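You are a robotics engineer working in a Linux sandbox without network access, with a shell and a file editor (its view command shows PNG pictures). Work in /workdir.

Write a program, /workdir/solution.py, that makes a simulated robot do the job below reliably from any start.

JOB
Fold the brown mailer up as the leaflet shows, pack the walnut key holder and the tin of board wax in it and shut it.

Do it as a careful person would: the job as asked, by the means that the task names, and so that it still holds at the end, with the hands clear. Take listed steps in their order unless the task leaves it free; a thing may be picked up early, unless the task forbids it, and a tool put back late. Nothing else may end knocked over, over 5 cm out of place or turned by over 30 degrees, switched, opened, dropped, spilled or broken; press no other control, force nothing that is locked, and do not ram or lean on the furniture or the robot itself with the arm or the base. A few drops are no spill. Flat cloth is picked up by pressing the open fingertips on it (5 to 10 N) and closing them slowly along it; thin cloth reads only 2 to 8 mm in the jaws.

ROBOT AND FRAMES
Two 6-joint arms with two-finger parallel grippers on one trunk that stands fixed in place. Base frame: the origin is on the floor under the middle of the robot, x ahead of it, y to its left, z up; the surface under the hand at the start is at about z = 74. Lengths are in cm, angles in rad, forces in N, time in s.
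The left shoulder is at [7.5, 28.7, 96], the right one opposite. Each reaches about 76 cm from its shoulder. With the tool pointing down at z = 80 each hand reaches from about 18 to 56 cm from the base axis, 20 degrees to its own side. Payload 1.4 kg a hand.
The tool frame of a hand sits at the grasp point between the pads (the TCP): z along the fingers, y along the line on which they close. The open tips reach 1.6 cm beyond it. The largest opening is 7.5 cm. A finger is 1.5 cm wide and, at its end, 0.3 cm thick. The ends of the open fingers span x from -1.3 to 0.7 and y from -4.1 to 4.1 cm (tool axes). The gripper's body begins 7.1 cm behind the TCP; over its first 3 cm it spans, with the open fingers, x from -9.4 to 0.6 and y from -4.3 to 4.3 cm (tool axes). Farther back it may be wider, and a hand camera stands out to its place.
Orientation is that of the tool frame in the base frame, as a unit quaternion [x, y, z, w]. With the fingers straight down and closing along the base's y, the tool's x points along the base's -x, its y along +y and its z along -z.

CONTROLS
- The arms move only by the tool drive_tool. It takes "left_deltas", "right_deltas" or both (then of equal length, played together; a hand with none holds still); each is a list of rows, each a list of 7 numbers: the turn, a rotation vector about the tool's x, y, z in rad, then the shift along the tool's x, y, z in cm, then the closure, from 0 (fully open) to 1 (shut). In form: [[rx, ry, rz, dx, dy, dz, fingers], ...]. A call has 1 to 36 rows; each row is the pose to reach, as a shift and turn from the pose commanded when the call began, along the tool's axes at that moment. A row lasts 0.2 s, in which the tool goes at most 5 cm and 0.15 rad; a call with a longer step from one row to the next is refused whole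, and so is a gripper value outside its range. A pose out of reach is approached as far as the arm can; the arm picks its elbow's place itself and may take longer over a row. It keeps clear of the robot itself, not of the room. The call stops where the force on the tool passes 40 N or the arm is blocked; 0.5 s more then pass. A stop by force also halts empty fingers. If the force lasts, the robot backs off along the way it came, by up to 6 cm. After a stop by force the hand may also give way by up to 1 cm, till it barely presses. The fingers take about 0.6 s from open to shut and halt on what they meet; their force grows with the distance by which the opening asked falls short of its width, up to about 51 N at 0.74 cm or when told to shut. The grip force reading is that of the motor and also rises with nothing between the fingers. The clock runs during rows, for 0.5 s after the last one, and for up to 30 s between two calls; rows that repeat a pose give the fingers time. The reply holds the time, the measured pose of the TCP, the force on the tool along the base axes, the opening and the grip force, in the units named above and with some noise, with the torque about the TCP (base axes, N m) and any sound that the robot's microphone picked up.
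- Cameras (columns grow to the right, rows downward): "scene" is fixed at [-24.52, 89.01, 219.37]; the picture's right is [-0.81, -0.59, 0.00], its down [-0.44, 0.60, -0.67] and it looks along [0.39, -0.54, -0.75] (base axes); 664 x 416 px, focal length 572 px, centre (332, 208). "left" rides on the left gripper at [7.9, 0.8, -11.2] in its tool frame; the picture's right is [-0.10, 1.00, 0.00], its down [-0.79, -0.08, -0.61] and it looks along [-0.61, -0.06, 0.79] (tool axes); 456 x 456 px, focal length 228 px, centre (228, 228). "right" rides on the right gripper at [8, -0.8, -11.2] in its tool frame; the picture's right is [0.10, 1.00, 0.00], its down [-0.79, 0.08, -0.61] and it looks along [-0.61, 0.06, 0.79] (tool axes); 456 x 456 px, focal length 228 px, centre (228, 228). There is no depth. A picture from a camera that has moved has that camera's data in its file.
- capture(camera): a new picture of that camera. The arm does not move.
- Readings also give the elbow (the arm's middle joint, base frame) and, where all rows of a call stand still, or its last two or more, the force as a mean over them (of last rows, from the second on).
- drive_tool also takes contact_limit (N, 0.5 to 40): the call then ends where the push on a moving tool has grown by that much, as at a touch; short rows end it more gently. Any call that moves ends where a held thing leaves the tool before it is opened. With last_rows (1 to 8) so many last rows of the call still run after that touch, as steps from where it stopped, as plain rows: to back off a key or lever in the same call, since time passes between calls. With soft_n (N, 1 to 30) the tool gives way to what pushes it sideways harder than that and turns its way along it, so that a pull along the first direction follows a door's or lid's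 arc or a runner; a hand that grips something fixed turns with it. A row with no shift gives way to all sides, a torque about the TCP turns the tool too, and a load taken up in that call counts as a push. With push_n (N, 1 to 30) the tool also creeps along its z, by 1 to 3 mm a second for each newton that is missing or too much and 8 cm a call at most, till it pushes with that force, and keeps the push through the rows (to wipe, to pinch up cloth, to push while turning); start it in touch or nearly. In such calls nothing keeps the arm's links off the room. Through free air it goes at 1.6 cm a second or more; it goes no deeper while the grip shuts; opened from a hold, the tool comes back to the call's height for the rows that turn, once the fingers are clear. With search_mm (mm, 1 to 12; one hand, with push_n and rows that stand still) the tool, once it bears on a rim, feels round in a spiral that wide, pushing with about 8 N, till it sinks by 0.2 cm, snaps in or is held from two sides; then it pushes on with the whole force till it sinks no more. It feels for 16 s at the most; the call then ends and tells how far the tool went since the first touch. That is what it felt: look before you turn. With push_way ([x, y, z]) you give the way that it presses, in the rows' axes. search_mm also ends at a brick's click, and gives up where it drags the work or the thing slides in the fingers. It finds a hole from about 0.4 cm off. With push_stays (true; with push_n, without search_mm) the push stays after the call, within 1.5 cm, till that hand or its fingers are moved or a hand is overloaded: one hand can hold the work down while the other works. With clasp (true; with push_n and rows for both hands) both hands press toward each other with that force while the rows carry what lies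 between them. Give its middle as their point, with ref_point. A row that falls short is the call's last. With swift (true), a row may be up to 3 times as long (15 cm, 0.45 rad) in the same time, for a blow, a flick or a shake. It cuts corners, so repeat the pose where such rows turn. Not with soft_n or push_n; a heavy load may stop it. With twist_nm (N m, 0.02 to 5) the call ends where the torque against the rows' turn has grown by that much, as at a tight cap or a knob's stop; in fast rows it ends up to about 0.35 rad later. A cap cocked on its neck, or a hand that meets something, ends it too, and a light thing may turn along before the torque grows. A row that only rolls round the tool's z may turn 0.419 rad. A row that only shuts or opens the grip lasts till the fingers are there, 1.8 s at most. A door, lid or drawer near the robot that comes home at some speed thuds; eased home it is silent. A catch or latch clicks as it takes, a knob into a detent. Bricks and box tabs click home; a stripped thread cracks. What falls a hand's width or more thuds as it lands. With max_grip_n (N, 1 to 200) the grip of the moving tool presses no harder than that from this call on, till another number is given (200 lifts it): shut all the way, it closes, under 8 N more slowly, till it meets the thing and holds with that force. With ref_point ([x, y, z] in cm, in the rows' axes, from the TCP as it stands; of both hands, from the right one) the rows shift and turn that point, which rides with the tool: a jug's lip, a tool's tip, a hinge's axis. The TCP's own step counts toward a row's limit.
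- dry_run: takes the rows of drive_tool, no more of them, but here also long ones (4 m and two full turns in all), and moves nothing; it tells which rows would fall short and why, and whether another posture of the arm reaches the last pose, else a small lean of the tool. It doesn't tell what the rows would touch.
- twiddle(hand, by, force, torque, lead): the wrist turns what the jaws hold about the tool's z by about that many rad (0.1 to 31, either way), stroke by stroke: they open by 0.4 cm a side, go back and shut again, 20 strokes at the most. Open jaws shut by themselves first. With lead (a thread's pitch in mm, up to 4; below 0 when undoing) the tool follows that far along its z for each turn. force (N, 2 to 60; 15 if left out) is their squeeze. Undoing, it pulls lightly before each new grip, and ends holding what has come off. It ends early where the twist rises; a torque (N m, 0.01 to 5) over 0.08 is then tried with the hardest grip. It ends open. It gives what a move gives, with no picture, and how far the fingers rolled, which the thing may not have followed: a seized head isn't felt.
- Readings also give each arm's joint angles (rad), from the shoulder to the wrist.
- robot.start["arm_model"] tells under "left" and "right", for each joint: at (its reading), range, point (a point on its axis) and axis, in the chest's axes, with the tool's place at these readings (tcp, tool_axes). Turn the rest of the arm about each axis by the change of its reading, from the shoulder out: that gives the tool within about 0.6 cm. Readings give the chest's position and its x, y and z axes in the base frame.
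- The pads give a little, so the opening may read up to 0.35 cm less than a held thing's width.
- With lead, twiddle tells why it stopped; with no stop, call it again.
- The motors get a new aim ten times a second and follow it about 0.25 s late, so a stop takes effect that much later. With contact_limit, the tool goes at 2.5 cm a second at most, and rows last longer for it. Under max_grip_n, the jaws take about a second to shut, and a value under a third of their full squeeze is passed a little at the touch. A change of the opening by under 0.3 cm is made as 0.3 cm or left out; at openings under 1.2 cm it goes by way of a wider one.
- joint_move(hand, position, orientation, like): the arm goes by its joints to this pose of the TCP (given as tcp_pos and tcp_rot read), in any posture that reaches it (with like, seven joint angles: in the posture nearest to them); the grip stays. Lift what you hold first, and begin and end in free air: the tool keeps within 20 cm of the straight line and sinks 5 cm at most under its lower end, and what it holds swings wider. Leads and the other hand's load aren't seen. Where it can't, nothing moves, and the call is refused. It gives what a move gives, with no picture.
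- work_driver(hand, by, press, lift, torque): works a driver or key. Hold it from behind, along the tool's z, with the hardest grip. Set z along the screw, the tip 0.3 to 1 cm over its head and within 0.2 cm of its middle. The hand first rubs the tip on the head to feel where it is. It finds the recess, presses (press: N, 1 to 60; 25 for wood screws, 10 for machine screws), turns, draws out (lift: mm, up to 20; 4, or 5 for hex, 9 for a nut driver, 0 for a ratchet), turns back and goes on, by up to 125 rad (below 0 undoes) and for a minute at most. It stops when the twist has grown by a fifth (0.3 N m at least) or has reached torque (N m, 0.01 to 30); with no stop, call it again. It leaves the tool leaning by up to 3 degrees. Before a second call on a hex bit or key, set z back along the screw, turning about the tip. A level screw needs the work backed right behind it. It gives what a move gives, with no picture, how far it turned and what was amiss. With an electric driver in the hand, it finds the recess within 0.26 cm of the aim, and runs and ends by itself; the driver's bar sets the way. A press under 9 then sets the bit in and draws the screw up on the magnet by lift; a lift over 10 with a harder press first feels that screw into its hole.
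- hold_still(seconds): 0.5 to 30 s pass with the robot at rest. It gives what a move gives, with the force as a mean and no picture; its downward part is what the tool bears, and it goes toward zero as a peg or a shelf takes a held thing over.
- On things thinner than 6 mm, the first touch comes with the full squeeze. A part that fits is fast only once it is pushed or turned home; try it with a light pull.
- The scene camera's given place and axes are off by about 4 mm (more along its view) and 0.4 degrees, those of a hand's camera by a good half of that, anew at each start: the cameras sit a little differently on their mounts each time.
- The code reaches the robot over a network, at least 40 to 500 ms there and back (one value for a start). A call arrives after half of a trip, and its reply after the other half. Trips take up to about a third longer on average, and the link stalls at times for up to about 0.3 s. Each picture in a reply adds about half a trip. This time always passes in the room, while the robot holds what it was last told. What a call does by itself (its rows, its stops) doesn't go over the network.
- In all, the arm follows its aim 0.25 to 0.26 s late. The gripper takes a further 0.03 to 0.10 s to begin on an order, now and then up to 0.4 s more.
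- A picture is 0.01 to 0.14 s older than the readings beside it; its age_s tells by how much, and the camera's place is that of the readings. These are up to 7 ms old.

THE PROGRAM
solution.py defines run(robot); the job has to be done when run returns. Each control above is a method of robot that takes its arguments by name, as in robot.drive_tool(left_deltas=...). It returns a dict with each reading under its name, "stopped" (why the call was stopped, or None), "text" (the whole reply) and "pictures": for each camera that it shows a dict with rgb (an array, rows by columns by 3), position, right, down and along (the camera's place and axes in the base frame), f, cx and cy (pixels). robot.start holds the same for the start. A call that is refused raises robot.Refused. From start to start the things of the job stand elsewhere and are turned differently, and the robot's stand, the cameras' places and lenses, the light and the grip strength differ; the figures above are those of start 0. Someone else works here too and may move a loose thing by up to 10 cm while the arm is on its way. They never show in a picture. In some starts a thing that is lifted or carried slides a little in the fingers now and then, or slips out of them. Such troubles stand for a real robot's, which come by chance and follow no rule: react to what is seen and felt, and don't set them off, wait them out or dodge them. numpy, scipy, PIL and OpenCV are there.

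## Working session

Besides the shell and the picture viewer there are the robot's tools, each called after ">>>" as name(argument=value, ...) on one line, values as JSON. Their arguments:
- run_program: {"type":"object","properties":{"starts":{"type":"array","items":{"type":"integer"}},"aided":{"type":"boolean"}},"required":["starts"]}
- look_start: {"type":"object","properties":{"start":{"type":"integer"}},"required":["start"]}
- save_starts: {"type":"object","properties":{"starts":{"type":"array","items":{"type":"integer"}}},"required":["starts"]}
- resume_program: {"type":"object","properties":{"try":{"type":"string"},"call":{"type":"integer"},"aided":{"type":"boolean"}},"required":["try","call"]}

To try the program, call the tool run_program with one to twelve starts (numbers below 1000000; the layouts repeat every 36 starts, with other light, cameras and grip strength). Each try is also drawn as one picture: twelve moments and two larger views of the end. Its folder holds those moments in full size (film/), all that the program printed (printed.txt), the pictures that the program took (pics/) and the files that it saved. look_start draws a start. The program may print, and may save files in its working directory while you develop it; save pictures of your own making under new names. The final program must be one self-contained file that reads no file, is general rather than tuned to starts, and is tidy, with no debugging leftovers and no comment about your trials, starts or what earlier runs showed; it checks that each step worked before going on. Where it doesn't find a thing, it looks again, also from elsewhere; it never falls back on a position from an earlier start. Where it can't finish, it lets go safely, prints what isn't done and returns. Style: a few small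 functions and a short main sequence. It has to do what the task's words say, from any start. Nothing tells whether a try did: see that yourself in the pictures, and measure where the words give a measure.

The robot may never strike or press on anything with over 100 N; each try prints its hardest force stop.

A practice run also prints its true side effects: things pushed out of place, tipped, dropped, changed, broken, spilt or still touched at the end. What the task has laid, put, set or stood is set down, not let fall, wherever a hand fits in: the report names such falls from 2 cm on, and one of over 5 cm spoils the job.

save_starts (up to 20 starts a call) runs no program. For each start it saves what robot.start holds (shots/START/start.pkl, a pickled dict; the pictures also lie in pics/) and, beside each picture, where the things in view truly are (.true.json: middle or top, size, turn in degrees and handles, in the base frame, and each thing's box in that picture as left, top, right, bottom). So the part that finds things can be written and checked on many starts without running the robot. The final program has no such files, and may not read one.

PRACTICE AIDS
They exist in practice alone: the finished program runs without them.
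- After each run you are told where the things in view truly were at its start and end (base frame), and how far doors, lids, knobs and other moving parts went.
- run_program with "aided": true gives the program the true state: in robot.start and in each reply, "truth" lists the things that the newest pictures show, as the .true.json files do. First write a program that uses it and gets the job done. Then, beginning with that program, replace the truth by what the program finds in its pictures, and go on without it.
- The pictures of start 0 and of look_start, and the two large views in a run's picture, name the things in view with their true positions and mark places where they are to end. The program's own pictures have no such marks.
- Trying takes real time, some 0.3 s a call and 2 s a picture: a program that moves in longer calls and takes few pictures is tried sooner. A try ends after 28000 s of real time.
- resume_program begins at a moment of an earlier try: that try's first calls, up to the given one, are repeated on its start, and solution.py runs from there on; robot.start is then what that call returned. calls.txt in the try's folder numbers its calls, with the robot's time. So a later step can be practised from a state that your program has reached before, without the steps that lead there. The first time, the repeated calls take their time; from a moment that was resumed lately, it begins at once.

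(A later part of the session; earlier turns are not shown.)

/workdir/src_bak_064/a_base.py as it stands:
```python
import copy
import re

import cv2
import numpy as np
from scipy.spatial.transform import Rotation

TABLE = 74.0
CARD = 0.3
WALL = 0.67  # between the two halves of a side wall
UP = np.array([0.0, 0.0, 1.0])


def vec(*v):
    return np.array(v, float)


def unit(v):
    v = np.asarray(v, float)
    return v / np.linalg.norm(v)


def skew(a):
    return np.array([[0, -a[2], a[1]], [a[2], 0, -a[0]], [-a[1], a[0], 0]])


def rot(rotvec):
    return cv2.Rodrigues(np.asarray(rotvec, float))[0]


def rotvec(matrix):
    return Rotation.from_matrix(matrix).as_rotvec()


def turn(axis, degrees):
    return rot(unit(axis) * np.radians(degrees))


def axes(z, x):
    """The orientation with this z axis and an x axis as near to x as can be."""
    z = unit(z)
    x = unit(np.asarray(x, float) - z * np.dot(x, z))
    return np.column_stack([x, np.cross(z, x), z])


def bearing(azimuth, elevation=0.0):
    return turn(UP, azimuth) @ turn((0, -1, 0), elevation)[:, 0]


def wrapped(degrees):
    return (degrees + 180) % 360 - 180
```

```bash
cd /workdir && cat src/g_fold.py
```

```text
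def tipped(mailer, degrees):
    """The mailer with its floor raised about the front crease."""
    return mailer.moved(spin=turn(mailer.way(1, 0, 0), degrees), about=mailer.at(0, -5.9, 0))


def leaning(hand, spot):
    """A tool that points down at the spot, leaning toward its shoulder, with the camera on that side."""
    home = (hand.pivots[1] - spot) * (1, 1, 0)
    return axes(-UP - np.tan(np.radians(np.interp(np.linalg.norm(home), (26, 36, 42, 56), (8, 23, 23, 37)))) * unit(home), home)


def slide_blank(cell, goal):
    """Press both hands on the flat blank and slide it a stroke nearer to the goal."""
    mailer, middle = cell.mailer, vec(0, 5, 0.15)
    shift, spin = 1.15 * (goal.at(*middle) - mailer.at(*middle)), np.clip(1.5 * wrapped(goal.yaw - mailer.yaw), -60, 60)  # the fingertips slip
    across, press = bearing(90 - spin / 2), -6 * UP
    spots = {hand: mailer.at(*middle) - 10.5 * hand.side * across for hand in cell.hands.values()}
    cell.move({hand: [swing(hand, dict(at=spot + 7 * UP, tool=leaning(hand, spot)), 0), dict(at=spot + 1.5 * UP)] for hand, spot in spots.items()})
    cell.move({hand: [dict(at=spot, rows=3), dict(push=press, rows=2)] for hand, spot in spots.items()})
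    states = [mailer.moved(shift * min(2 * k, 1), turn(UP, spin * k ** 2), mailer.at(*middle)) for k in np.linspace(0, 1, 13)]
    ways = {hand: [state.at(*mailer.axes.T @ (spot - mailer.place)) for state in states] for hand, spot in spots.items()}
    cell.move({hand: [dict(at=spot, tool=leaning(hand, spot), push=press + 4 * unit(spot - last + 0.001), rows=2) for last, spot in zip(way, way[1:])]
               for hand, way in ways.items()}, 5)
    cell.move({hand: [dict(at=hand.pose()[0], rows=2), dict(at=hand.pose()[0] + 7 * UP, gap=7.5)] for hand in spots})
    cell.mailer = mailer.moved(0.8 * shift, turn(UP, 0.6 * spin), mailer.at(*middle))
    cell.look(2, 8)


def pinch_up_front(cell):
    """Press one finger on the front crease, pinch the wall's edge with the other and roll the wall off the table."""
    hand, mailer = cell.left, cell.mailer
    tool, crease = axes(mailer.way(0, 0.035, -1), mailer.way(-1, 0, 0)), mailer.way(-1, 0, 0)
    inner, press = np.sign(tool[:, 1] @ mailer.way(0, 1, 0)), -24 * UP
    cell.move({hand: [dict(at=mailer.at(-4, -5.7, 3), tool=tool, point=(0, inner * 3.5, 1.6), gap=7, rows=5)]}, max_grip_n=200)
    cell.look()
    cell.move({hand: [dict(at=mailer.at(-4, -5.7, 0.6))]}, 1)
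    cell.settle(hand)
    cell.move({hand: [dict(at=mailer.at(-4, -5.7, 0.15), rows=3), dict(point=(0, inner * 2, 1.6), push=press, rows=8)]}, 0.5)
    cell.move({hand: [dict(gap=0, at=hand.aimed()[0] + mailer.way(0, 0.25, 0), push=press, rows=2)]}, max_grip_n=16)
    cell.move({hand: [dict(point=(0, inner * (hand.width / 2 + 0.1), 1.6), push=press, rows=3), dict(tool=turn(crease, 6) @ tool, push=press)]}, 1)
    cell.move({hand: [dict(tool=turn(crease, 32) @ tool, push=press)]}, 1, max_grip_n=10)
    cell.move({hand: [dict(gap=7.5, rows=4), dict(at=hand.aimed()[0] + mailer.way(0, -3, 5))]}, max_grip_n=200)
    hand.trim = np.zeros(6)
    cell.mailer = mailer.bent('front', 10)
    cell.look(0.7, 2, creases={'front': 6})


def pin(cell, hand, u, v, azimuth, lean, gap):
    """Press both open fingertips on the floor, the hand leaning to its own side."""
    pose, force = dict(at=cell.mailer.at(u, v, 0.15), tool=slanted(cell.mailer, hand.side, azimuth, lean), point=(0.6, 0, 1.6)), 18
    cell.move({hand: [swing(hand, backed(pose, 11), gap), backed(pose, 1.5)]})
    cell.move({hand: [pose, dict(push=-force * UP, rows=5)]}, 0.7)


def unpin(cell, hand):
    at, tool = hand.aimed()
    cell.move({hand: [dict(rows=4), dict(at=at - 9 * tool[:, 2])]})


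def scoop_front(cell):
    """Slide one finger under the edge of the front wall, raise the wall on it and close on it."""
    hand, mailer = cell.left, cell.mailer
    tool = hold_pose(mailer.bent('front', 58), face_grip('front', -1, 0, 0, 118, -90))['tool']

    def under(angle, depth):
        """The lower finger lies this deep under the wall's edge."""
        wall = mailer.bent('front', angle)
        lift = wall.frame('front')[0] @ vec(0, 4, (11 + 0.35 * angle) / 6)
        return dict(at=wall.on('front', -3.5, -12.2, -0.15) + depth * mailer.bent('front', 58).frame('front')[0][:, 1], push=lift)

    lower = -np.sign(tool[2, 1])
    before = dict(at=under(mailer['front'], 0)['at'] + mailer.way(0, -1.4, 0.4), tool=tool, point=(0.6, lower * 2, 1.6))
    cell.move({hand: [swing(hand, dict(before, at=backed(before, 1)['at'] + 3 * UP), 4), before]})
    pin(cell, cell.right, 7, 0, -50, 38, 4.5)
    cell.look(creases={'front': 2})
    mailer, rest = cell.mailer, cell.mailer['front']
    depth = min((6.3 * np.sin(np.radians(rest)) - 0.16) / np.sin(np.radians(58)), 2.6)
    start = under(rest, depth)['at']
    cell.move({hand: [dict(at=start + mailer.way(0, -1.5, 0.15))]}, 1)
    cell.settle(hand)
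    cell.move({hand: [dict(at=start + mailer.way(0, -1, 0)), dict(at=start + mailer.way(0, 0.4, 0))]}, 0.4)
    cell.note('under', hand)
    cell.move({hand: [under(a, np.interp(a, (10, 40, 58), (depth, depth + 0.3, 2.9))) for a in sweep(rest, 58, 5)]}, 0.7)
    cell.mailer = mailer.bent('front', 55)
    cell.look(creases={'front': 8})
    cell.note('raised', hand)
    cell.move({hand: [dict(gap=0, point=(0.6, lower * 0.15, 1.6), push=hand.push, rows=5)]})
    shut(cell, hand, 'front')


def crease_front(cell):
    """Bend the held front wall far over, so that it stays up, and learn how much of a bend the card keeps."""
    hand, flat = cell.left, cell.mailer.laid()
    carry(cell, [flat.bent('front', a) for a in sweep(flat['front'], 145)], 7)
    cell.mailer = flat.bent('front', 138)
    cell.look(1, 3, 0.3, {'front': 6})
    bent, flat = cell.mailer['front'], cell.mailer.laid()
    cell.note('bent', hand)
    carry(cell, [flat.bent('front', a) for a in sweep(bent, rest_angle(cell, bent))])
    set_down(cell, cell.benched(-55, 3, cell.bench[1] - 2))
    let_go(cell, hand)
    stand_by(cell, hand)
    cell.look(1, 3, 0.1, {'front': 9})
    cell.keeps = np.clip(cell.mailer['front'] / (bent - FOLD_GIVES), 0.56, 0.78)


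def fold_front(cell, hand):
    """Slide the blank to the working place, get hold of its front wall and crease that."""
    goal = cell.benched(-55, 4)
    for _ in range(16):
        if np.linalg.norm(cell.mailer.place - goal.place) < 2.5 and abs(wrapped(cell.mailer.yaw - goal.yaw)) < 7:
            break
        slide_blank(cell, goal)
        cell.note('slid')
    else:
        raise Stuck('the blank does not slide')
    cell.move({cell.right: [lookout(cell.right, cell.mailer.place, elevation=34, distance=52)]})
    for _ in range(4):
        if cell.mailer['front'] < 8:
            pinch_up_front(cell)
            cell.note('pinch')
    if cell.mailer['front'] < 8:
        raise Stuck('the front wall stays flat')
    scoop_front(cell)
    unpin(cell, cell.right)
    stand_by(cell, cell.right)
    set_down(cell, cell.benched(-55, 4))
    cell.look(1, 3, 0.1, {'front': 4})
    note_hold(cell, hand, 'front')
    crease_front(cell)


def pitch(mailer):
    return np.degrees(np.arcsin(mailer.axes[2, 1]))


def take_back_ear(cell):
    """Hold the blank off the table by its front wall, and grip its left back ear."""
    ear, flat = ('back ear', -1), cell.mailer.laid()
    aloft = tipped(cell.benched(-48, 3, min(cell.bench[1] + 2, 14)).bent('front', flat['front'] - 40), 10).moved(4 * UP)
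    carry(cell, [flat.moved(2 * UP)] + between(flat.moved(2 * UP), aloft))
    for _ in range(3):
        cell.look(0.5, 2, 0.5, {'back': 2}, {'front': 10})
        cell.note('lifted', cell.right)
        if abs(pitch(cell.mailer) - 11) < 4:
            break
        carry(cell, [tipped(cell.mailer, 11 - pitch(cell.mailer))])
    _, spot, facing = face_grip(ear, -1, 12.8, 9.3, -143, 90)
    fork(cell, cell.left, (ear, spot - 0.9 * UP, turn((0, 1, 0), 25) @ facing), 4.5)
    cell.note('forked', cell.left)
    cell.mailer = cell.mailer.bent(ear, 25).hung('front', cell.mailer['front'] + 8)
    shut(cell, cell.left, ear, lift=0.3, creases={ear: 6, 'back': 4}, hung={'front': 7})
    cell.note('ear', cell.left)
    carry(cell, between(cell.mailer, tipped(cell.mailer.laid().bent('back', 0).bent('front', 65), 22)))
    let_go(cell, cell.right, back=4.5)
    stand_by(cell, cell.right)
    cell.mailer = cell.mailer.bent('front', flat['front'] - 15)
    cell.look(1, 3, 0.7, {'front': 6, 'back': 4, ear: 5})


def crease_back(cell, most):
    hand, ear, start = cell.left, ('back ear', -1), cell.mailer.laid()

    def state(angle):
        swung = start.moved(spin=turn(UP, np.interp(angle, (40, 130), (0, -74 - start.yaw))), about=start.at(-9.8, -5.9, 0))
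        return tipped(swung, np.interp(angle, (0, 50, 90, 130), (22, 8, 5, 0))).bent('back', angle).bent(ear, np.interp(angle, (0, 40, 100, 160), (25, 20, 0, -33)))

    for part in ((0, 70), (70, most)):
        carry(cell, [state(a) for a in sweep(*part)], 5)
        cell.look(1, 3, 0.7, {'back': 7, 'lid': 2, ear: 6})
        cell.note('back', hand)
    bent, flat = cell.mailer['back'], cell.mailer.laid()
    carry(cell, between(flat, tipped(cell.benched(-86), 2).bent('back', rest_angle(cell, bent)).bent(ear, -10)))
    let_go(cell, hand)
    stand_by(cell, hand)
    cell.look(1, 3, 0.2, {'back': 7, 'lid': 3, ear: 7, ('back ear', 1): 7, ('wing', -1): 5})


def fold_back(cell, hand):
    take(cell, cell.right, face_grip('front', 1, 3, -9.5, 122, -90))
    take_back_ear(cell)
    crease_back(cell, min(bend_for(cell, 89), 163))


def stand_front(cell, hand):
    bring(cell, hand, cell.benched(-86))
    pin(cell, cell.left, -6.5, 1.2, -4, 40, 0)
    push_over(cell, hand, 'front', 19, {0: (6, -10.5, -50, 24, -60)}, 91, others={('front ear', side): 18 for side in (1, -1)})


def turn_ears_in(cell, hand):
    hold_front(cell, cell.other(hand))
    bear_down(cell, cell.benched(-105 if hand is cell.right else -90))
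    push_over(cell, hand, ('back ear', hand.side), 6, {0: (13.4, 8.9, 0, 55, 90), 60: (13.4, 8.4, 0, 55, 90), 100: (13.4, 7.9, -40, 55, 90), 140: (13.4, 7.4, -40, 55, 90)}, 79)
    if hand is cell.right:
        stand_by(cell, hand)
        bear_down(cell, cell.benched(-90))
    push_over(cell, hand, ('front ear', hand.side), 6, {0: (13.8, -8.6, -22, 45, 0), 90: (13.8, -8.2, -22, 45, 0), 148: (13.8, -7.8, 0, 45, 0)}, 79)


def hold_front(cell, hand, heading=128):
    take(cell, hand, face_grip('front', hand.side, 5.5 - (heading - 128) / 9, -9.7, heading, -90))


def bear_down(cell, goal):
    """Slide the mailer to a place by its front wall, and press it on the table there."""
    carry(cell, between(cell.mailer, goal.bent('front', 88)), 1)
    carry(cell, [cell.mailer], 8)
    cell.look(1, 3, 0.1, {'front': 4})


def bring(cell, hand, goal, within=3.5):
    """Slide the mailer to a place, unless it lies near it already."""
    if np.linalg.norm(cell.mailer.place - goal.place) > within or abs(wrapped(cell.mailer.yaw - goal.yaw)) > 3 * within:
        hold_front(cell, hand)
        bear_down(cell, goal)
        let_go(cell, hand)
        stand_by(cell, hand)


def rolled(mailer, side, outer, over):
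    """With a side wall raised by one angle and its inner half bent over by another."""
    return mailer.bent(('outer', side), outer).bent(('top', side), over / 2).bent(('inner', side), over / 2)


def round_wall(state, side, pitch=None, gap=0.0, depth=4.2, height=None, lean=25, v=-1):
    """The step that sets the upper finger on a side's inner wall; the other is a gap below it, or on the outer wall."""
    upper = state.on(('inner', side), side * (16.8 + depth), v, -CARD / 2)
    if height:
        across = upper - state.on(('outer', side), side * (9.82 + height), v, -CARD / 2)
        gap, across = np.linalg.norm(across), unit(across)
    else:
        across = state.way(-side * np.sin(np.radians(pitch)), 0, np.cos(np.radians(pitch)))
    back = state.way(0, 1, 0)
    tool = axes(side * np.cross(across, back) + np.tan(np.radians(lean)) * back, -back)
    return dict(at=upper - across * max(gap / 2, 0.3), tool=tool, point=TIP, gap=gap)


def hold_back_ear(cell, hand):
    """Grip a back ear and press it on the floor, which stands the back wall upright."""
    take(cell, hand, face_grip(('back ear', hand.side), hand.side, 12.4, 8.7, -137, 90))
    carry(cell, between(cell.mailer, cell.mailer.laid().bent('back', 90).bent(('back ear', hand.side), 88)), 3)
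    carry(cell, [cell.mailer.bent('back', 92)], 8)
    cell.look(0.5, 2, 0.1, {'front': 4, 'back': 5})


def hold_side(cell, hand):
    """Grip a finished side wall from above."""
    panel, spot, facing = face_grip(('outer', hand.side), hand.side, 13, -1, 155, 90)
    take(cell, hand, (panel, spot + WALL / 2 * UP, facing))
    carry(cell, between(cell.mailer, cell.benched(-90)), 1)
    cell.look(0.5, 2, 0.1, {'back': 4})


def raise_side(cell, hand):
    """Tilt the mailer by the other hand, and bring the shut fingers under the side wall."""
    side, flat = hand.side, cell.mailer.laid()
    tilted = flat.moved(spin=turn(flat.way(0, -side, 0), 10), about=flat.at(-9.8 * side, 0, 0)).bent(('outer', -side), flat['outer', -side] + 10 * (flat['outer', -side] < 45))
    under = dict(round_wall(flat, side, 28), at=flat.at(21 * side, -1, 1.6))
    cell.move({hand: [swing(hand, backed(dict(under, at=under['at'] + 1.5 * UP), 9), 0)]})
    carry(cell, between(flat, tilted), 4)
    cell.mailer = tilted.bent(('outer', side), flat['outer', side] - 4)
    cell.look(0.5, 1.5, 0.5, {('outer', side): 3, ('outer', -side): 3, 'back': 3})
    cell.note('tilted')
    cell.move({hand: [dict(under, at=under['at'] + flat.way(4 * side, 0, 0.5)), under, round_wall(rolled(flat, side, 20, 10), side, 28)]}, 1.5)
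    carry(cell, between(cell.mailer.bent(('outer', side), 0), flat), 8)
    cell.mailer = rolled(flat, side, 20, 12)
    cell.look(0.5, 1.5, 0.1, {('outer', side): 8, ('top', side): 4, ('inner', side): 4, 'back': 3})
    cell.note('raised', hand)


def stand_side(cell, hand):
    """Swing a side wall up, opening the fingers on the way so that the lower one comes behind its outer half."""
    side, flat = hand.side, cell.mailer.laid()
    sprung = flat['outer', side] > 35
    steps = [dict(round_wall(rolled(flat, side, a, 0.4 * a), side, 27, np.interp(a, (35, 65), (0, 7.3)), 4.2 if sprung else np.interp(a, (20, 50), (4.2, 2.4))), rows=2)
             for a in sweep(55 if sprung else 20, 80)]
    if sprung:
        steps[0]['at'] -= UP
        approach(cell, hand, steps[0], 7.3, 6)
    cell.move({hand: steps}, 1.5)
    cell.see('stood', hand, ('left', 'right'))
    cell.mailer = rolled(flat, side, 80, 44)


def roll_side(cell, hand):
    """Roll a side wall's inner half over between the fingers, pressing its top flat on the way."""
    side, flat = hand.side, cell.mailer.laid()

    def step(angle):
        depth, height = np.interp(angle, (55, 90, 150), (3.7, 3.9, 4.8)), np.interp(angle, (55, 90, 150), (2.2, 2, 1.6))
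        return dict(round_wall(rolled(flat, side, 90, angle), side, depth=depth, height=height), push=-np.interp(angle, (40, 90), (0, 4)) * UP, rows=2)

    on_top = round_wall(rolled(flat, side, 90, 170).bent(('inner', side), 40), side, depth=2.3, height=2.2)
    cell.move({hand: [step(a) for a in sweep(45, 95)] + [dict(on_top, push=-force * UP, rows=5) for force in (4, 14)] + [step(a) for a in sweep(120, 150)]}, 1.5)
    cell.see('rolled', hand)


def squeeze_side(cell, hand):
    """Squeeze a rolled wall's halves together, and draw the inner one down till its tabs are in their slots."""
    side, flat = hand.side, cell.mailer.laid()

    def astride(gap, tilt=0):
        return dict(round_wall(flat, side, 89 + tilt), at=flat.at((10.05 - max(gap, 1) / 2 + tilt / 14) * side, -1, 2), gap=gap, rows=4)

    cell.clicked = False
    cell.move({hand: [astride(3), astride(0)]}, 1.5)
    cell.see('shut', hand)
    cell.move({hand: [dict(rows=4), dict(push=-19 * UP, rows=5), dict(push=-19 * UP, rows=3)]}, 1.5, max_grip_n=3)
    cell.see('pressed', hand)
    cell.move({hand: [dict(rows=4)]}, max_grip_n=200)
    if not cell.clicked:
        cell.move({hand: [dict(gap=1.4, rows=3), astride(1.4)] + [dict(astride(1.4, tilt), push=-5 * UP) for tilt in (4, 7, 10, 12)]}, 1.5)
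        cell.see('tilted', hand)
    cell.mailer = rolled(cell.mailer, side, 90, 180)
    note_lock(cell, hand)
    let_go(cell, hand, 4, 9)
    cell.look(0.5, 1.5, 0.1, {('outer', side): 35})
    cell.note('squeezed', hand)
    if cell.mailer['outer', side] < 75:
        cell.mailer = cell.mailer.bent(('top', side), 38).bent(('inner', side), 65)
        raise Stuck('the side wall has sprung back')


def seat_side(cell, hand):
    """Press on the top of a rolled wall till its tabs have clicked home."""
    for v, most in ((-0.5, 22), (1.5, 28), (-1, 28)):
        pose = dict(round_wall(cell.mailer.laid(), hand.side, 36), at=cell.mailer.laid().at(8 * hand.side, v, 6.3))
        cell.move({hand: [dict(at=hand.aimed()[0] + 3 * UP, gap=0), swing(hand, dict(pose, at=pose['at'] + 5 * UP), 0), dict(pose, at=pose['at'] + 2 * UP)]})
        cell.move({hand: [dict(pose, push=-force * UP, rows=4) for force in (4, 12, most, most)]}, 1)
        cell.move({hand: [dict(rows=3), dict(at=pose['at'] + 6 * UP)]})
        note_lock(cell, hand)
        if locked(cell, hand):
            return
    raise Stuck('the tabs do not click home')


def note_lock(cell, hand):
    if cell.clicked:
        cell.fasten(*[(name, hand.side) for name in ('outer', 'top', 'inner', 'front ear', 'back ear')])


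def locked(cell, hand):
    return ('outer', hand.side) in cell.fast


def fold_side(cell, hand):
    """Fold and lock a side wall. Till the first is locked, the other hand has to hold the back wall up."""
    holder = cell.other(hand)
    first = not locked(cell, holder)
    bring(cell, holder, cell.benched(-90))
    (hold_back_ear if first else hold_side)(cell, holder)
    if cell.mailer['outer', hand.side] <= 35:
        raise_side(cell, hand)
    if first:  # an upright back wall would jam the rising side wall with its ear, and then rub on its end
        carry(cell, between(cell.mailer, cell.mailer.bent('back', 80)), 5, (0, 5.9))
    stand_side(cell, hand)
    carry(cell, [cell.mailer.bent('back', 87) if first else cell.mailer], 6, first and (0, 5.9))
    roll_side(cell, hand)
    squeeze_side(cell, hand)
    if not first and cell.bench[1] > MIDDLE + 4:
        stand_by(cell, hand)
        carry(cell, between(cell.mailer, cell.benched(-90, y=MIDDLE)), 1)
        cell.look(1, 3)
    seat_side(cell, hand)
```

```bash
cd /workdir && cat src/a_base.py src/b_model.py src/d_arm.py
```

```text
import copy
import re
from collections import Counter
from contextlib import suppress
from itertools import product

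import cv2
import numpy as np
from scipy.spatial.transform import Rotation

TABLE = 74.0
CARD = 0.3
WALL = 0.67  # between the two halves of a side wall
MIDDLE = 6.0  # the y at which both hands work well over the box
UP = np.array([0.0, 0.0, 1.0])


def vec(*v):
    return np.array(v, float)


def unit(v):
    v = np.asarray(v, float)
    return v / np.linalg.norm(v)


def skew(a):
    return np.array([[0, -a[2], a[1]], [a[2], 0, -a[0]], [-a[1], a[0], 0]])


def rot(rotvec):
    return cv2.Rodrigues(np.asarray(rotvec, float))[0]


def rotvec(matrix):
    return Rotation.from_matrix(matrix).as_rotvec()


def turn(axis, degrees):
    return rot(unit(axis) * np.radians(degrees))


def axes(z, x):
    """The orientation with this z axis and an x axis as near to x as can be."""
    z = unit(z)
    x = unit(np.asarray(x, float) - z * np.dot(x, z))
    return np.column_stack([x, np.cross(z, x), z])


def bearing(azimuth, elevation=0.0):
    return turn(UP, azimuth) @ turn((0, -1, 0), elevation)[:, 0]


def wrapped(degrees):
    return (degrees + 180) % 360 - 180


# The mailer, laid flat: u to the right, v toward the lid, from the middle of its floor.
def both_sides(half):
    return half + [(-u, v) for u, v in half[::-1]]


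def flat_panels():
    """name: (parent, a point of the crease, the way from the crease into the panel, outline)"""
    notch = [(np.sin(a), -12.2 + np.cos(a)) for a in np.radians([15, 45, 70, 90])]
    panels = {
        'floor': (None, None, None, both_sides([(9.82, -5.9), (9.82, 5.9)])),
        'front': ('floor', (0, -5.9), (0, -1), both_sides(notch + [(9.48, -12.2), (9.48, -5.9)])),
        'back': ('floor', (0, 5.9), (0, 1), both_sides([(9.48, 5.9), (9.48, 12.19)])),
        'lid': ('back', (0, 12.19), (0, 1), both_sides([(8.68, 12.19), (8.68, 23.64)])),
        'tuck': ('lid', (0, 23.64), (0, 1), both_sides([(8.33, 23.64), (8.33, 27.4), (7.65, 28.7), (6.3, 29.25)])),
    }
    ear = [(9.48, 6.25), (14.6, 6.25), (15.0, 6.65), (15.0, 10.45), (12.5, 11.77), (9.48, 12.0)]
    tabs = [(22.9, -4), (23.15, -4), (23.15, -2), (22.9, -2), (22.9, 2), (23.15, 2), (23.15, 4), (22.9, 4)]
    sided = {
        'front ear': ('front', 9.48, [(u, -v) for u, v in ear]),
        'back ear': ('back', 9.48, ear),
        'outer': ('floor', 9.82, [(9.82, -6.03), (16.13, -6.03), (16.13, 6.03), (9.82, 6.03)]),
        'top': ('outer', 16.13, [(16.13, -5.6), (16.8, -5.6), (16.8, 5.6), (16.13, 5.6)]),
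        'inner': ('top', 16.8, [(16.8, -5.6), (22.9, -5.35)] + tabs + [(22.9, 5.35), (16.8, 5.6)]),
        'wing': ('lid', 8.68, [(8.68, 12.35), (10.6, 13.1), (12.6, 14.85), (14.15, 17.2), (14.15, 20.95), (8.68, 22.95)]),
    }
    for side in (1, -1):
        for name, (parent, crease, outline) in sided.items():
            parent = parent if parent in panels else (parent, side)
            panels[name, side] = (parent, (side * crease, 0), (side, 0), [(side * u, v) for u, v in outline])
    return panels


PANELS = flat_panels()
NAMES = list(PANELS)
SLOTS = [[(s * u, c + v) for u, v in ((8.97, -1.2), (8.97, 1.2), (9.33, 1.2), (9.33, -1.2))] for s in (1, -1) for c in (3, -3)]
GRID, GRID_CORNER = 20, vec(-25, -14)


def panel_map():
    grid = np.full((45 * GRID, 50 * GRID), -1, np.int32)
    for index, outline in [(i, p[3]) for i, p in enumerate(PANELS.values())] + [(-1, s) for s in SLOTS]:
        cv2.fillPoly(grid, [np.int32((outline - GRID_CORNER) * GRID * 16)], index, shift=4)
    return grid


PANEL_MAP = panel_map()


def panel_at(flat):
    cell = np.clip(np.round((flat[..., :2] - GRID_CORNER) * GRID), 0, vec(*PANEL_MAP.shape[::-1]) - 1).astype(int)
    return PANEL_MAP[cell[..., 1], cell[..., 0]]


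def edge_samples(step=0.4):
    """Points along all panels' outlines: panel, flat place, outward normal, and whether on a crease."""
    rows = []
    for index, outline in [(i, p[3]) for i, p in enumerate(PANELS.values())] + [(0, s) for s in SLOTS]:
        for a, b in zip(np.array(outline), np.roll(outline, -1, 0)):
            count = int(np.linalg.norm(b - a) / step)
            for k in range(count):
                point, normal = a + (b - a) * (k + 0.5) / count, unit(b - a)[::-1] * (1, -1)
                if panel_at(point + 0.1 * normal) == index:
                    normal = -normal
                beyond = panel_at(point + 0.1 * normal)
                if beyond < index:
                    rows.append((index, *point, 0, *normal, 0, beyond >= 0))
    rows = np.array(rows)
    return rows[:, 0].astype(int), rows[:, 1:4], rows[:, 4:7], rows[:, 7] > 0


EDGE_PANEL, EDGE_POINT, EDGE_NORMAL, EDGE_CREASE = edge_samples()


def panel_poses(angles):
    """Each panel's turn and shift from flat, in the floor's frame, at these crease angles (degrees)."""
    turns, shifts = [np.eye(3)], [np.zeros(3)]
    for (parent, point, way, _), angle in list(zip(PANELS.values(), angles))[1:]:
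        i, point, bend = NAMES.index(parent), vec(*point, 0), turn(np.cross(vec(*way, 0), UP), angle)
        turns.append(turns[i] @ bend)
        shifts.append(shifts[i] + turns[i] @ (point - bend @ point))
    return np.array(turns), np.array(shifts)


def first_hit(poses, eye, rays):
    """The panel that each ray meets first (-1: none), and how many ray lengths away."""
    turns, shifts = poses
    origin = np.einsum('pji,pj->pi', turns, eye - shifts)[:, None]
    way = np.einsum('pji,nj->pni', turns, rays)
    reach = -origin[..., 2] / np.where(np.abs(way[..., 2]) < 1e-9, 1e-9, way[..., 2])
    hit = (panel_at(origin + way * reach[..., None]) == np.arange(len(turns))[:, None]) & (reach > 0)
    reach = np.where(hit, reach, np.inf)
    return np.where(hit.any(0), reach.argmin(0), -1), reach.min(0)


JOINTS = [0, 1, 3, 4, 5, 6]
STIFFNESS = vec(8000, 8000, 8000, 1000, 1000, 1000)  # N cm per rad, of the motors
GIVE = vec(0.1, 0.06, 0.06, 0.1, 0.1, 0.1)  # how much more each joint yields than its motor reads
LAG = vec(0.0045, 0.015, 0.009, 0.009, 0.01, 0.008)  # rad by which friction holds each joint back
MOST_BEYOND = 11  # cm that a command may lie beyond the tool, before the robot takes the arm for blocked
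TIP = vec(0, 0, 1.6)
HAND_CORNERS = vec((8.8, 0, -12), (0, 4.5, -5), (0, -4.5, -5), (-9, 4.5, -6), (-9, -4.5, -6), (-4, 0, -16))
TRUNK = 16.4, 86.7  # x and z of the upper front edge of the plate that bears the arms


class Stuck(Exception):
    """A step can't be done."""


class Hand:
    """One arm: its kinematics, what is known of their errors, and the pose it is aimed at."""

    def __init__(self, start, name):
        model, chest = start['arm_model'][name], vec(*start['chest position'])
        self.name, self.side = name, 1 if name == 'right' else -1
        self.zero, self.limits = np.array(model['at'])[JOINTS], np.array(model['range'])[JOINTS]
        self.pivots, self.hinges = np.array(model['point'])[JOINTS] + chest, np.array([unit(model['axis'][j]) for j in JOINTS])
        self.home = model['tcp'] + chest, Rotation.from_matrix(np.array(model['tool_axes']).T).as_matrix()
        self.errors = np.zeros(18)  # joint offsets; shift and turn of the camera on its mount; and of the arm's base
        self.errors[16] = -0.014
        self.read(start)
        eye, camera = camera_pose(start['pictures'][name])
        self.mount = self.read_pose[1].T @ (eye - self.read_pose[0]), self.read_pose[1].T @ camera
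        self.sent, self.sent_joints, self.play, self.trim = self.read_pose, self.joints, np.zeros(6), np.zeros(6)
        self.aim, self.point, self.push, self.gap = self.true_joints(self.joints), TIP, np.zeros(3), 7.5
        self.adrift = False  # whether the robot may have another aim than was sent
        self.hold = None  # the panel in its fingers, and where and how they lie on it
        self.load = None  # or the item

    def read(self, reply):
        self.read_pose = vec(*reply[self.name + '_tcp_pos']), Rotation.from_quat(reply[self.name + '_tcp_rot']).as_matrix()
        self.joints = self.solve(*self.read_pose, np.array(reply[self.name + '_joint angles'])[JOINTS])[0]
        self.width = reply[self.name + '_grip_width']

    def chain(self, joints):
        """The tool's place and axes, and each joint's place and axis."""
        spin, shift, pivots, hinges = np.eye(3), np.zeros(3), [], []
        for hinge, pivot, angle in zip(self.hinges, self.pivots, joints - self.zero):
            pivots.append(spin @ pivot + shift)
            hinges.append(spin @ hinge)
            bend = rot(hinge * angle)
            spin, shift = spin @ bend, shift + spin @ (pivot - bend @ pivot)
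        return spin @ self.home[0] + shift, spin @ self.home[1], np.array(pivots), np.array(hinges)

    def jacobian(self, joints, point=np.zeros(3)):
        place, tool, pivots, hinges = self.chain(joints)
        return np.vstack([np.cross(hinges, place + tool @ point - pivots).T, hinges.T])

    def solve(self, place, tool, joints, margin=-1.0):
        """Joint angles for a tool pose, near the given ones, and by how much it is missed (cm, rad).

        Where a joint would come within the margin of its end, the fingertips keep their place and the tool leans."""
        low, high = self.limits[:, 0] + margin, self.limits[:, 1] - margin
        for _ in range(30):
            at, facing, pivots, hinges = self.chain(joints)
            tip, free = at + facing @ TIP, np.ones(6)
            error, slope = np.r_[place + tool @ TIP - tip, cv2.Rodrigues(tool @ facing.T)[0].ravel()], np.vstack([np.cross(hinges, tip - pivots).T, hinges.T])
            for _ in range(2):
                weighted = (slope * free).T * vec(1, 1, 1, 16, 16, 16)
                step = np.linalg.solve(weighted @ (slope * free) + 0.02 * np.eye(6), weighted @ error)
                free = free * ~(((joints <= low) & (step < 0)) | ((joints >= high) & (step > 0)))
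            joints = np.clip(joints + step * 0.3 / max(0.3, np.abs(step).max()), low, high)
            if np.abs(step).max() < 1e-4:
                break
        return joints, np.linalg.norm(error.reshape(2, 3), axis=1)

    def droop(self, joints):
        """By how much the arm's weight bends its joints beyond the readings."""
        place, tool, pivots, hinges = self.chain(joints)
        weights = [(2, pivots[1:3].mean(0), 13), (3, pivots[2:4].mean(0), 10), (4, pivots[3:5].mean(0), 4.5), (6, place + tool @ vec(-4, 0, -10), 10)]
        torque = sum(-weight * np.cross(hinges, middle - pivots)[:, 2] * (np.arange(6) < count) for count, middle, weight in weights)
        return GIVE * torque / STIFFNESS

    def true_joints(self, joints):
        return joints + self.errors[:6] + self.droop(joints)

    def placed(self, joints):
        """The tool's true pose at these true joint angles."""
        (place, tool), base = self.chain(joints)[:2], rot(self.errors[15:])
        return self.pivots[1] + self.errors[12:15] + base @ (place - self.pivots[1]), base @ tool

    def reach(self, place, tool, joints):
        """The true joint angles for a true pose of the tool, and whether the arm gets there or nearly."""
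        base = rot(-self.errors[15:])
        joints, miss = self.solve(self.pivots[1] + base @ (place - self.errors[12:15] - self.pivots[1]), base @ tool, joints, 0.07)
        return joints, bool(np.all(miss < (0.5, 0.3)))

    def posture(self, at, tool, point=TIP):
        """The joint angles that bring a point of the tool to a pose, or None where there are none."""
        found = [self.reach(at - tool @ vec(*point), tool, vec(0.5, 0.8, 1.2, 0.8, 1.57, roll)) for roll in (0.0, 1.5, -1.5)]
        return min((joints for joints, reached in found if reached), key=lambda joints: np.abs(self.placed(joints)[1] - tool).sum(), default=None)

    def fits(self, at, tool, slack):
        """Whether the fingertips get to a pose, leaning by no more than the slack, with the hand clear of the trunk."""
        joints = self.posture(at, tool)
        if joints is None or joints[2] < 0.3:
            return False
        place, facing = self.placed(joints)
        x, _, z = (place + HAND_CORNERS @ facing.T).T
        return np.linalg.norm(rotvec(facing @ tool.T)) < slack and np.hypot((x - TRUNK[0]).clip(0), (z - TRUNK[1]).clip(0)).min() > 3.2

    def actual(self, joints):
        """The true joint angles at these readings, under the present command."""
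        return self.true_joints(joints) - GIVE * (self.sent_joints - joints)

    def pose(self, point=None):
        """Where a point of the tool truly is, and the tool's axes."""
        place, tool = self.placed(self.actual(self.joints))
        return place + tool @ (self.point if point is None else point), tool

    def aimed(self, point=None):
        place, tool = self.placed(self.aim)
        return place + tool @ (self.point if point is None else point), tool

    def force(self):
        """The force with which the tool's point presses, judged by how far the joints lag."""
        slope = self.jacobian(self.joints, self.point)[:3].T / (LAG * STIFFNESS)[:, None]
        return np.linalg.lstsq(slope, (self.sent_joints - self.trim - self.joints) / LAG, rcond=None)[0]

    def camera(self, joints):
        """The camera's true pose at these readings, and how it changes with the errors."""
        joints, offset = self.actual(joints), self.mount[0] + self.errors[6:9]
        place, tool = self.placed(joints)
        eye, by_base = place + tool @ offset, np.eye(6)
        by_base[:3, 3:] = skew(self.pivots[1] - eye)
        return eye, tool @ rot(self.errors[9:12]) @ self.mount[1], np.hstack([self.jacobian(joints, offset), np.kron(np.eye(2), tool), by_base])

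    def command(self, joints, push):
        """The joint angles to ask for, so that the arm truly gets to these and presses with this force."""
        self.play = np.clip(self.play + (joints - self.aim) / 0.002, -1, 1)
        self.aim, self.push = joints, push
        beyond = self.jacobian(joints, self.point)[:3].T @ push / STIFFNESS
        beyond *= MOST_BEYOND / max(MOST_BEYOND, np.linalg.norm(self.jacobian(joints)[:3] @ beyond))
        return 2 * joints - self.true_joints(joints) + (beyond + 0.8 * LAG * self.play) * (1 + GIVE) + self.trim

    def plan(self, steps, speed):
        """Rows of (joint angles, gap) through the steps: dicts with any of at, tool, point, gap, push, rows, joints."""
        rows = []
        for step in steps:
            self.point, self.gap = vec(*step.get('point', self.point)), step.get('gap', self.gap)
            (place, tool), joints, push = self.aimed(), self.aim, self.push
            if 'joints' in step:
                way = [joints + (step['joints'] - joints) * k for k in shares(np.abs(step['joints'] - joints).max() / 0.04 / speed)]
            else:
                shift, spin = step.get('at', place) - place, rotvec(step.get('tool', tool) @ tool.T)
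                way = []
                for k in shares(max(np.linalg.norm(shift) / speed, np.linalg.norm(spin) * 25 / speed, step.get('rows', 1))):
                    facing = rot(spin * k) @ tool
                    joints, reached = self.reach(place + shift * k - facing @ self.point, facing, joints)
                    if not reached:
                        raise Stuck(f'the {self.name} hand does not reach {np.round(place + shift * k, 1)} {joints}')
                    way.append(joints)
            more = vec(*step.get('push', (0, 0, 0))) - push
            rows += [(self.command(q, push + more * k), self.gap) for q, k in zip(way, shares(len(way)))]
        return self.spaced(rows)

    def spaced(self, rows):
        """The rows, with more put between those that are too far apart."""
        spaced, last = [], self.sent_joints
        for joints, gap in rows:
            change = self.jacobian((joints + last) / 2) @ (joints - last)
            parts = shares(max(np.linalg.norm(change[:3]) / 4.4, np.linalg.norm(change[3:]) / 0.13))
            spaced += [(last + (joints - last) * k, gap) for k in parts]
            last = joints
        return spaced

    def deltas(self, rows):
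        place, tool = self.sent
        poses = [self.chain(joints)[:2] for joints, _ in rows]
        self.sent, self.sent_joints = poses[-1], rows[-1][0]
        return [np.r_[rotvec(tool.T @ facing), tool.T @ (at - place), np.clip(1 - gap / 7.5, 0, 1)].tolist() for (at, facing), (_, gap) in zip(poses, rows)]

    def resumed(self, rows):
        """The rows that are left, to go on with them from where the arm was stopped."""
        rows = rows or [(self.sent_joints, self.gap)]
        self.sent, self.sent_joints, self.adrift = self.read_pose, self.joints, True
        return self.spaced(rows)

    def halted(self, joints):
        """Note that a move has ended early, with about these joint angles asked for."""
        self.sent, self.sent_joints, self.adrift = self.chain(joints)[:2], joints, True
        self.aim, self.push = self.true_joints(self.joints), np.zeros(3)


def shares(count):
    count = max(1, int(np.ceil(count)))
    return np.arange(1, count + 1) / count
```

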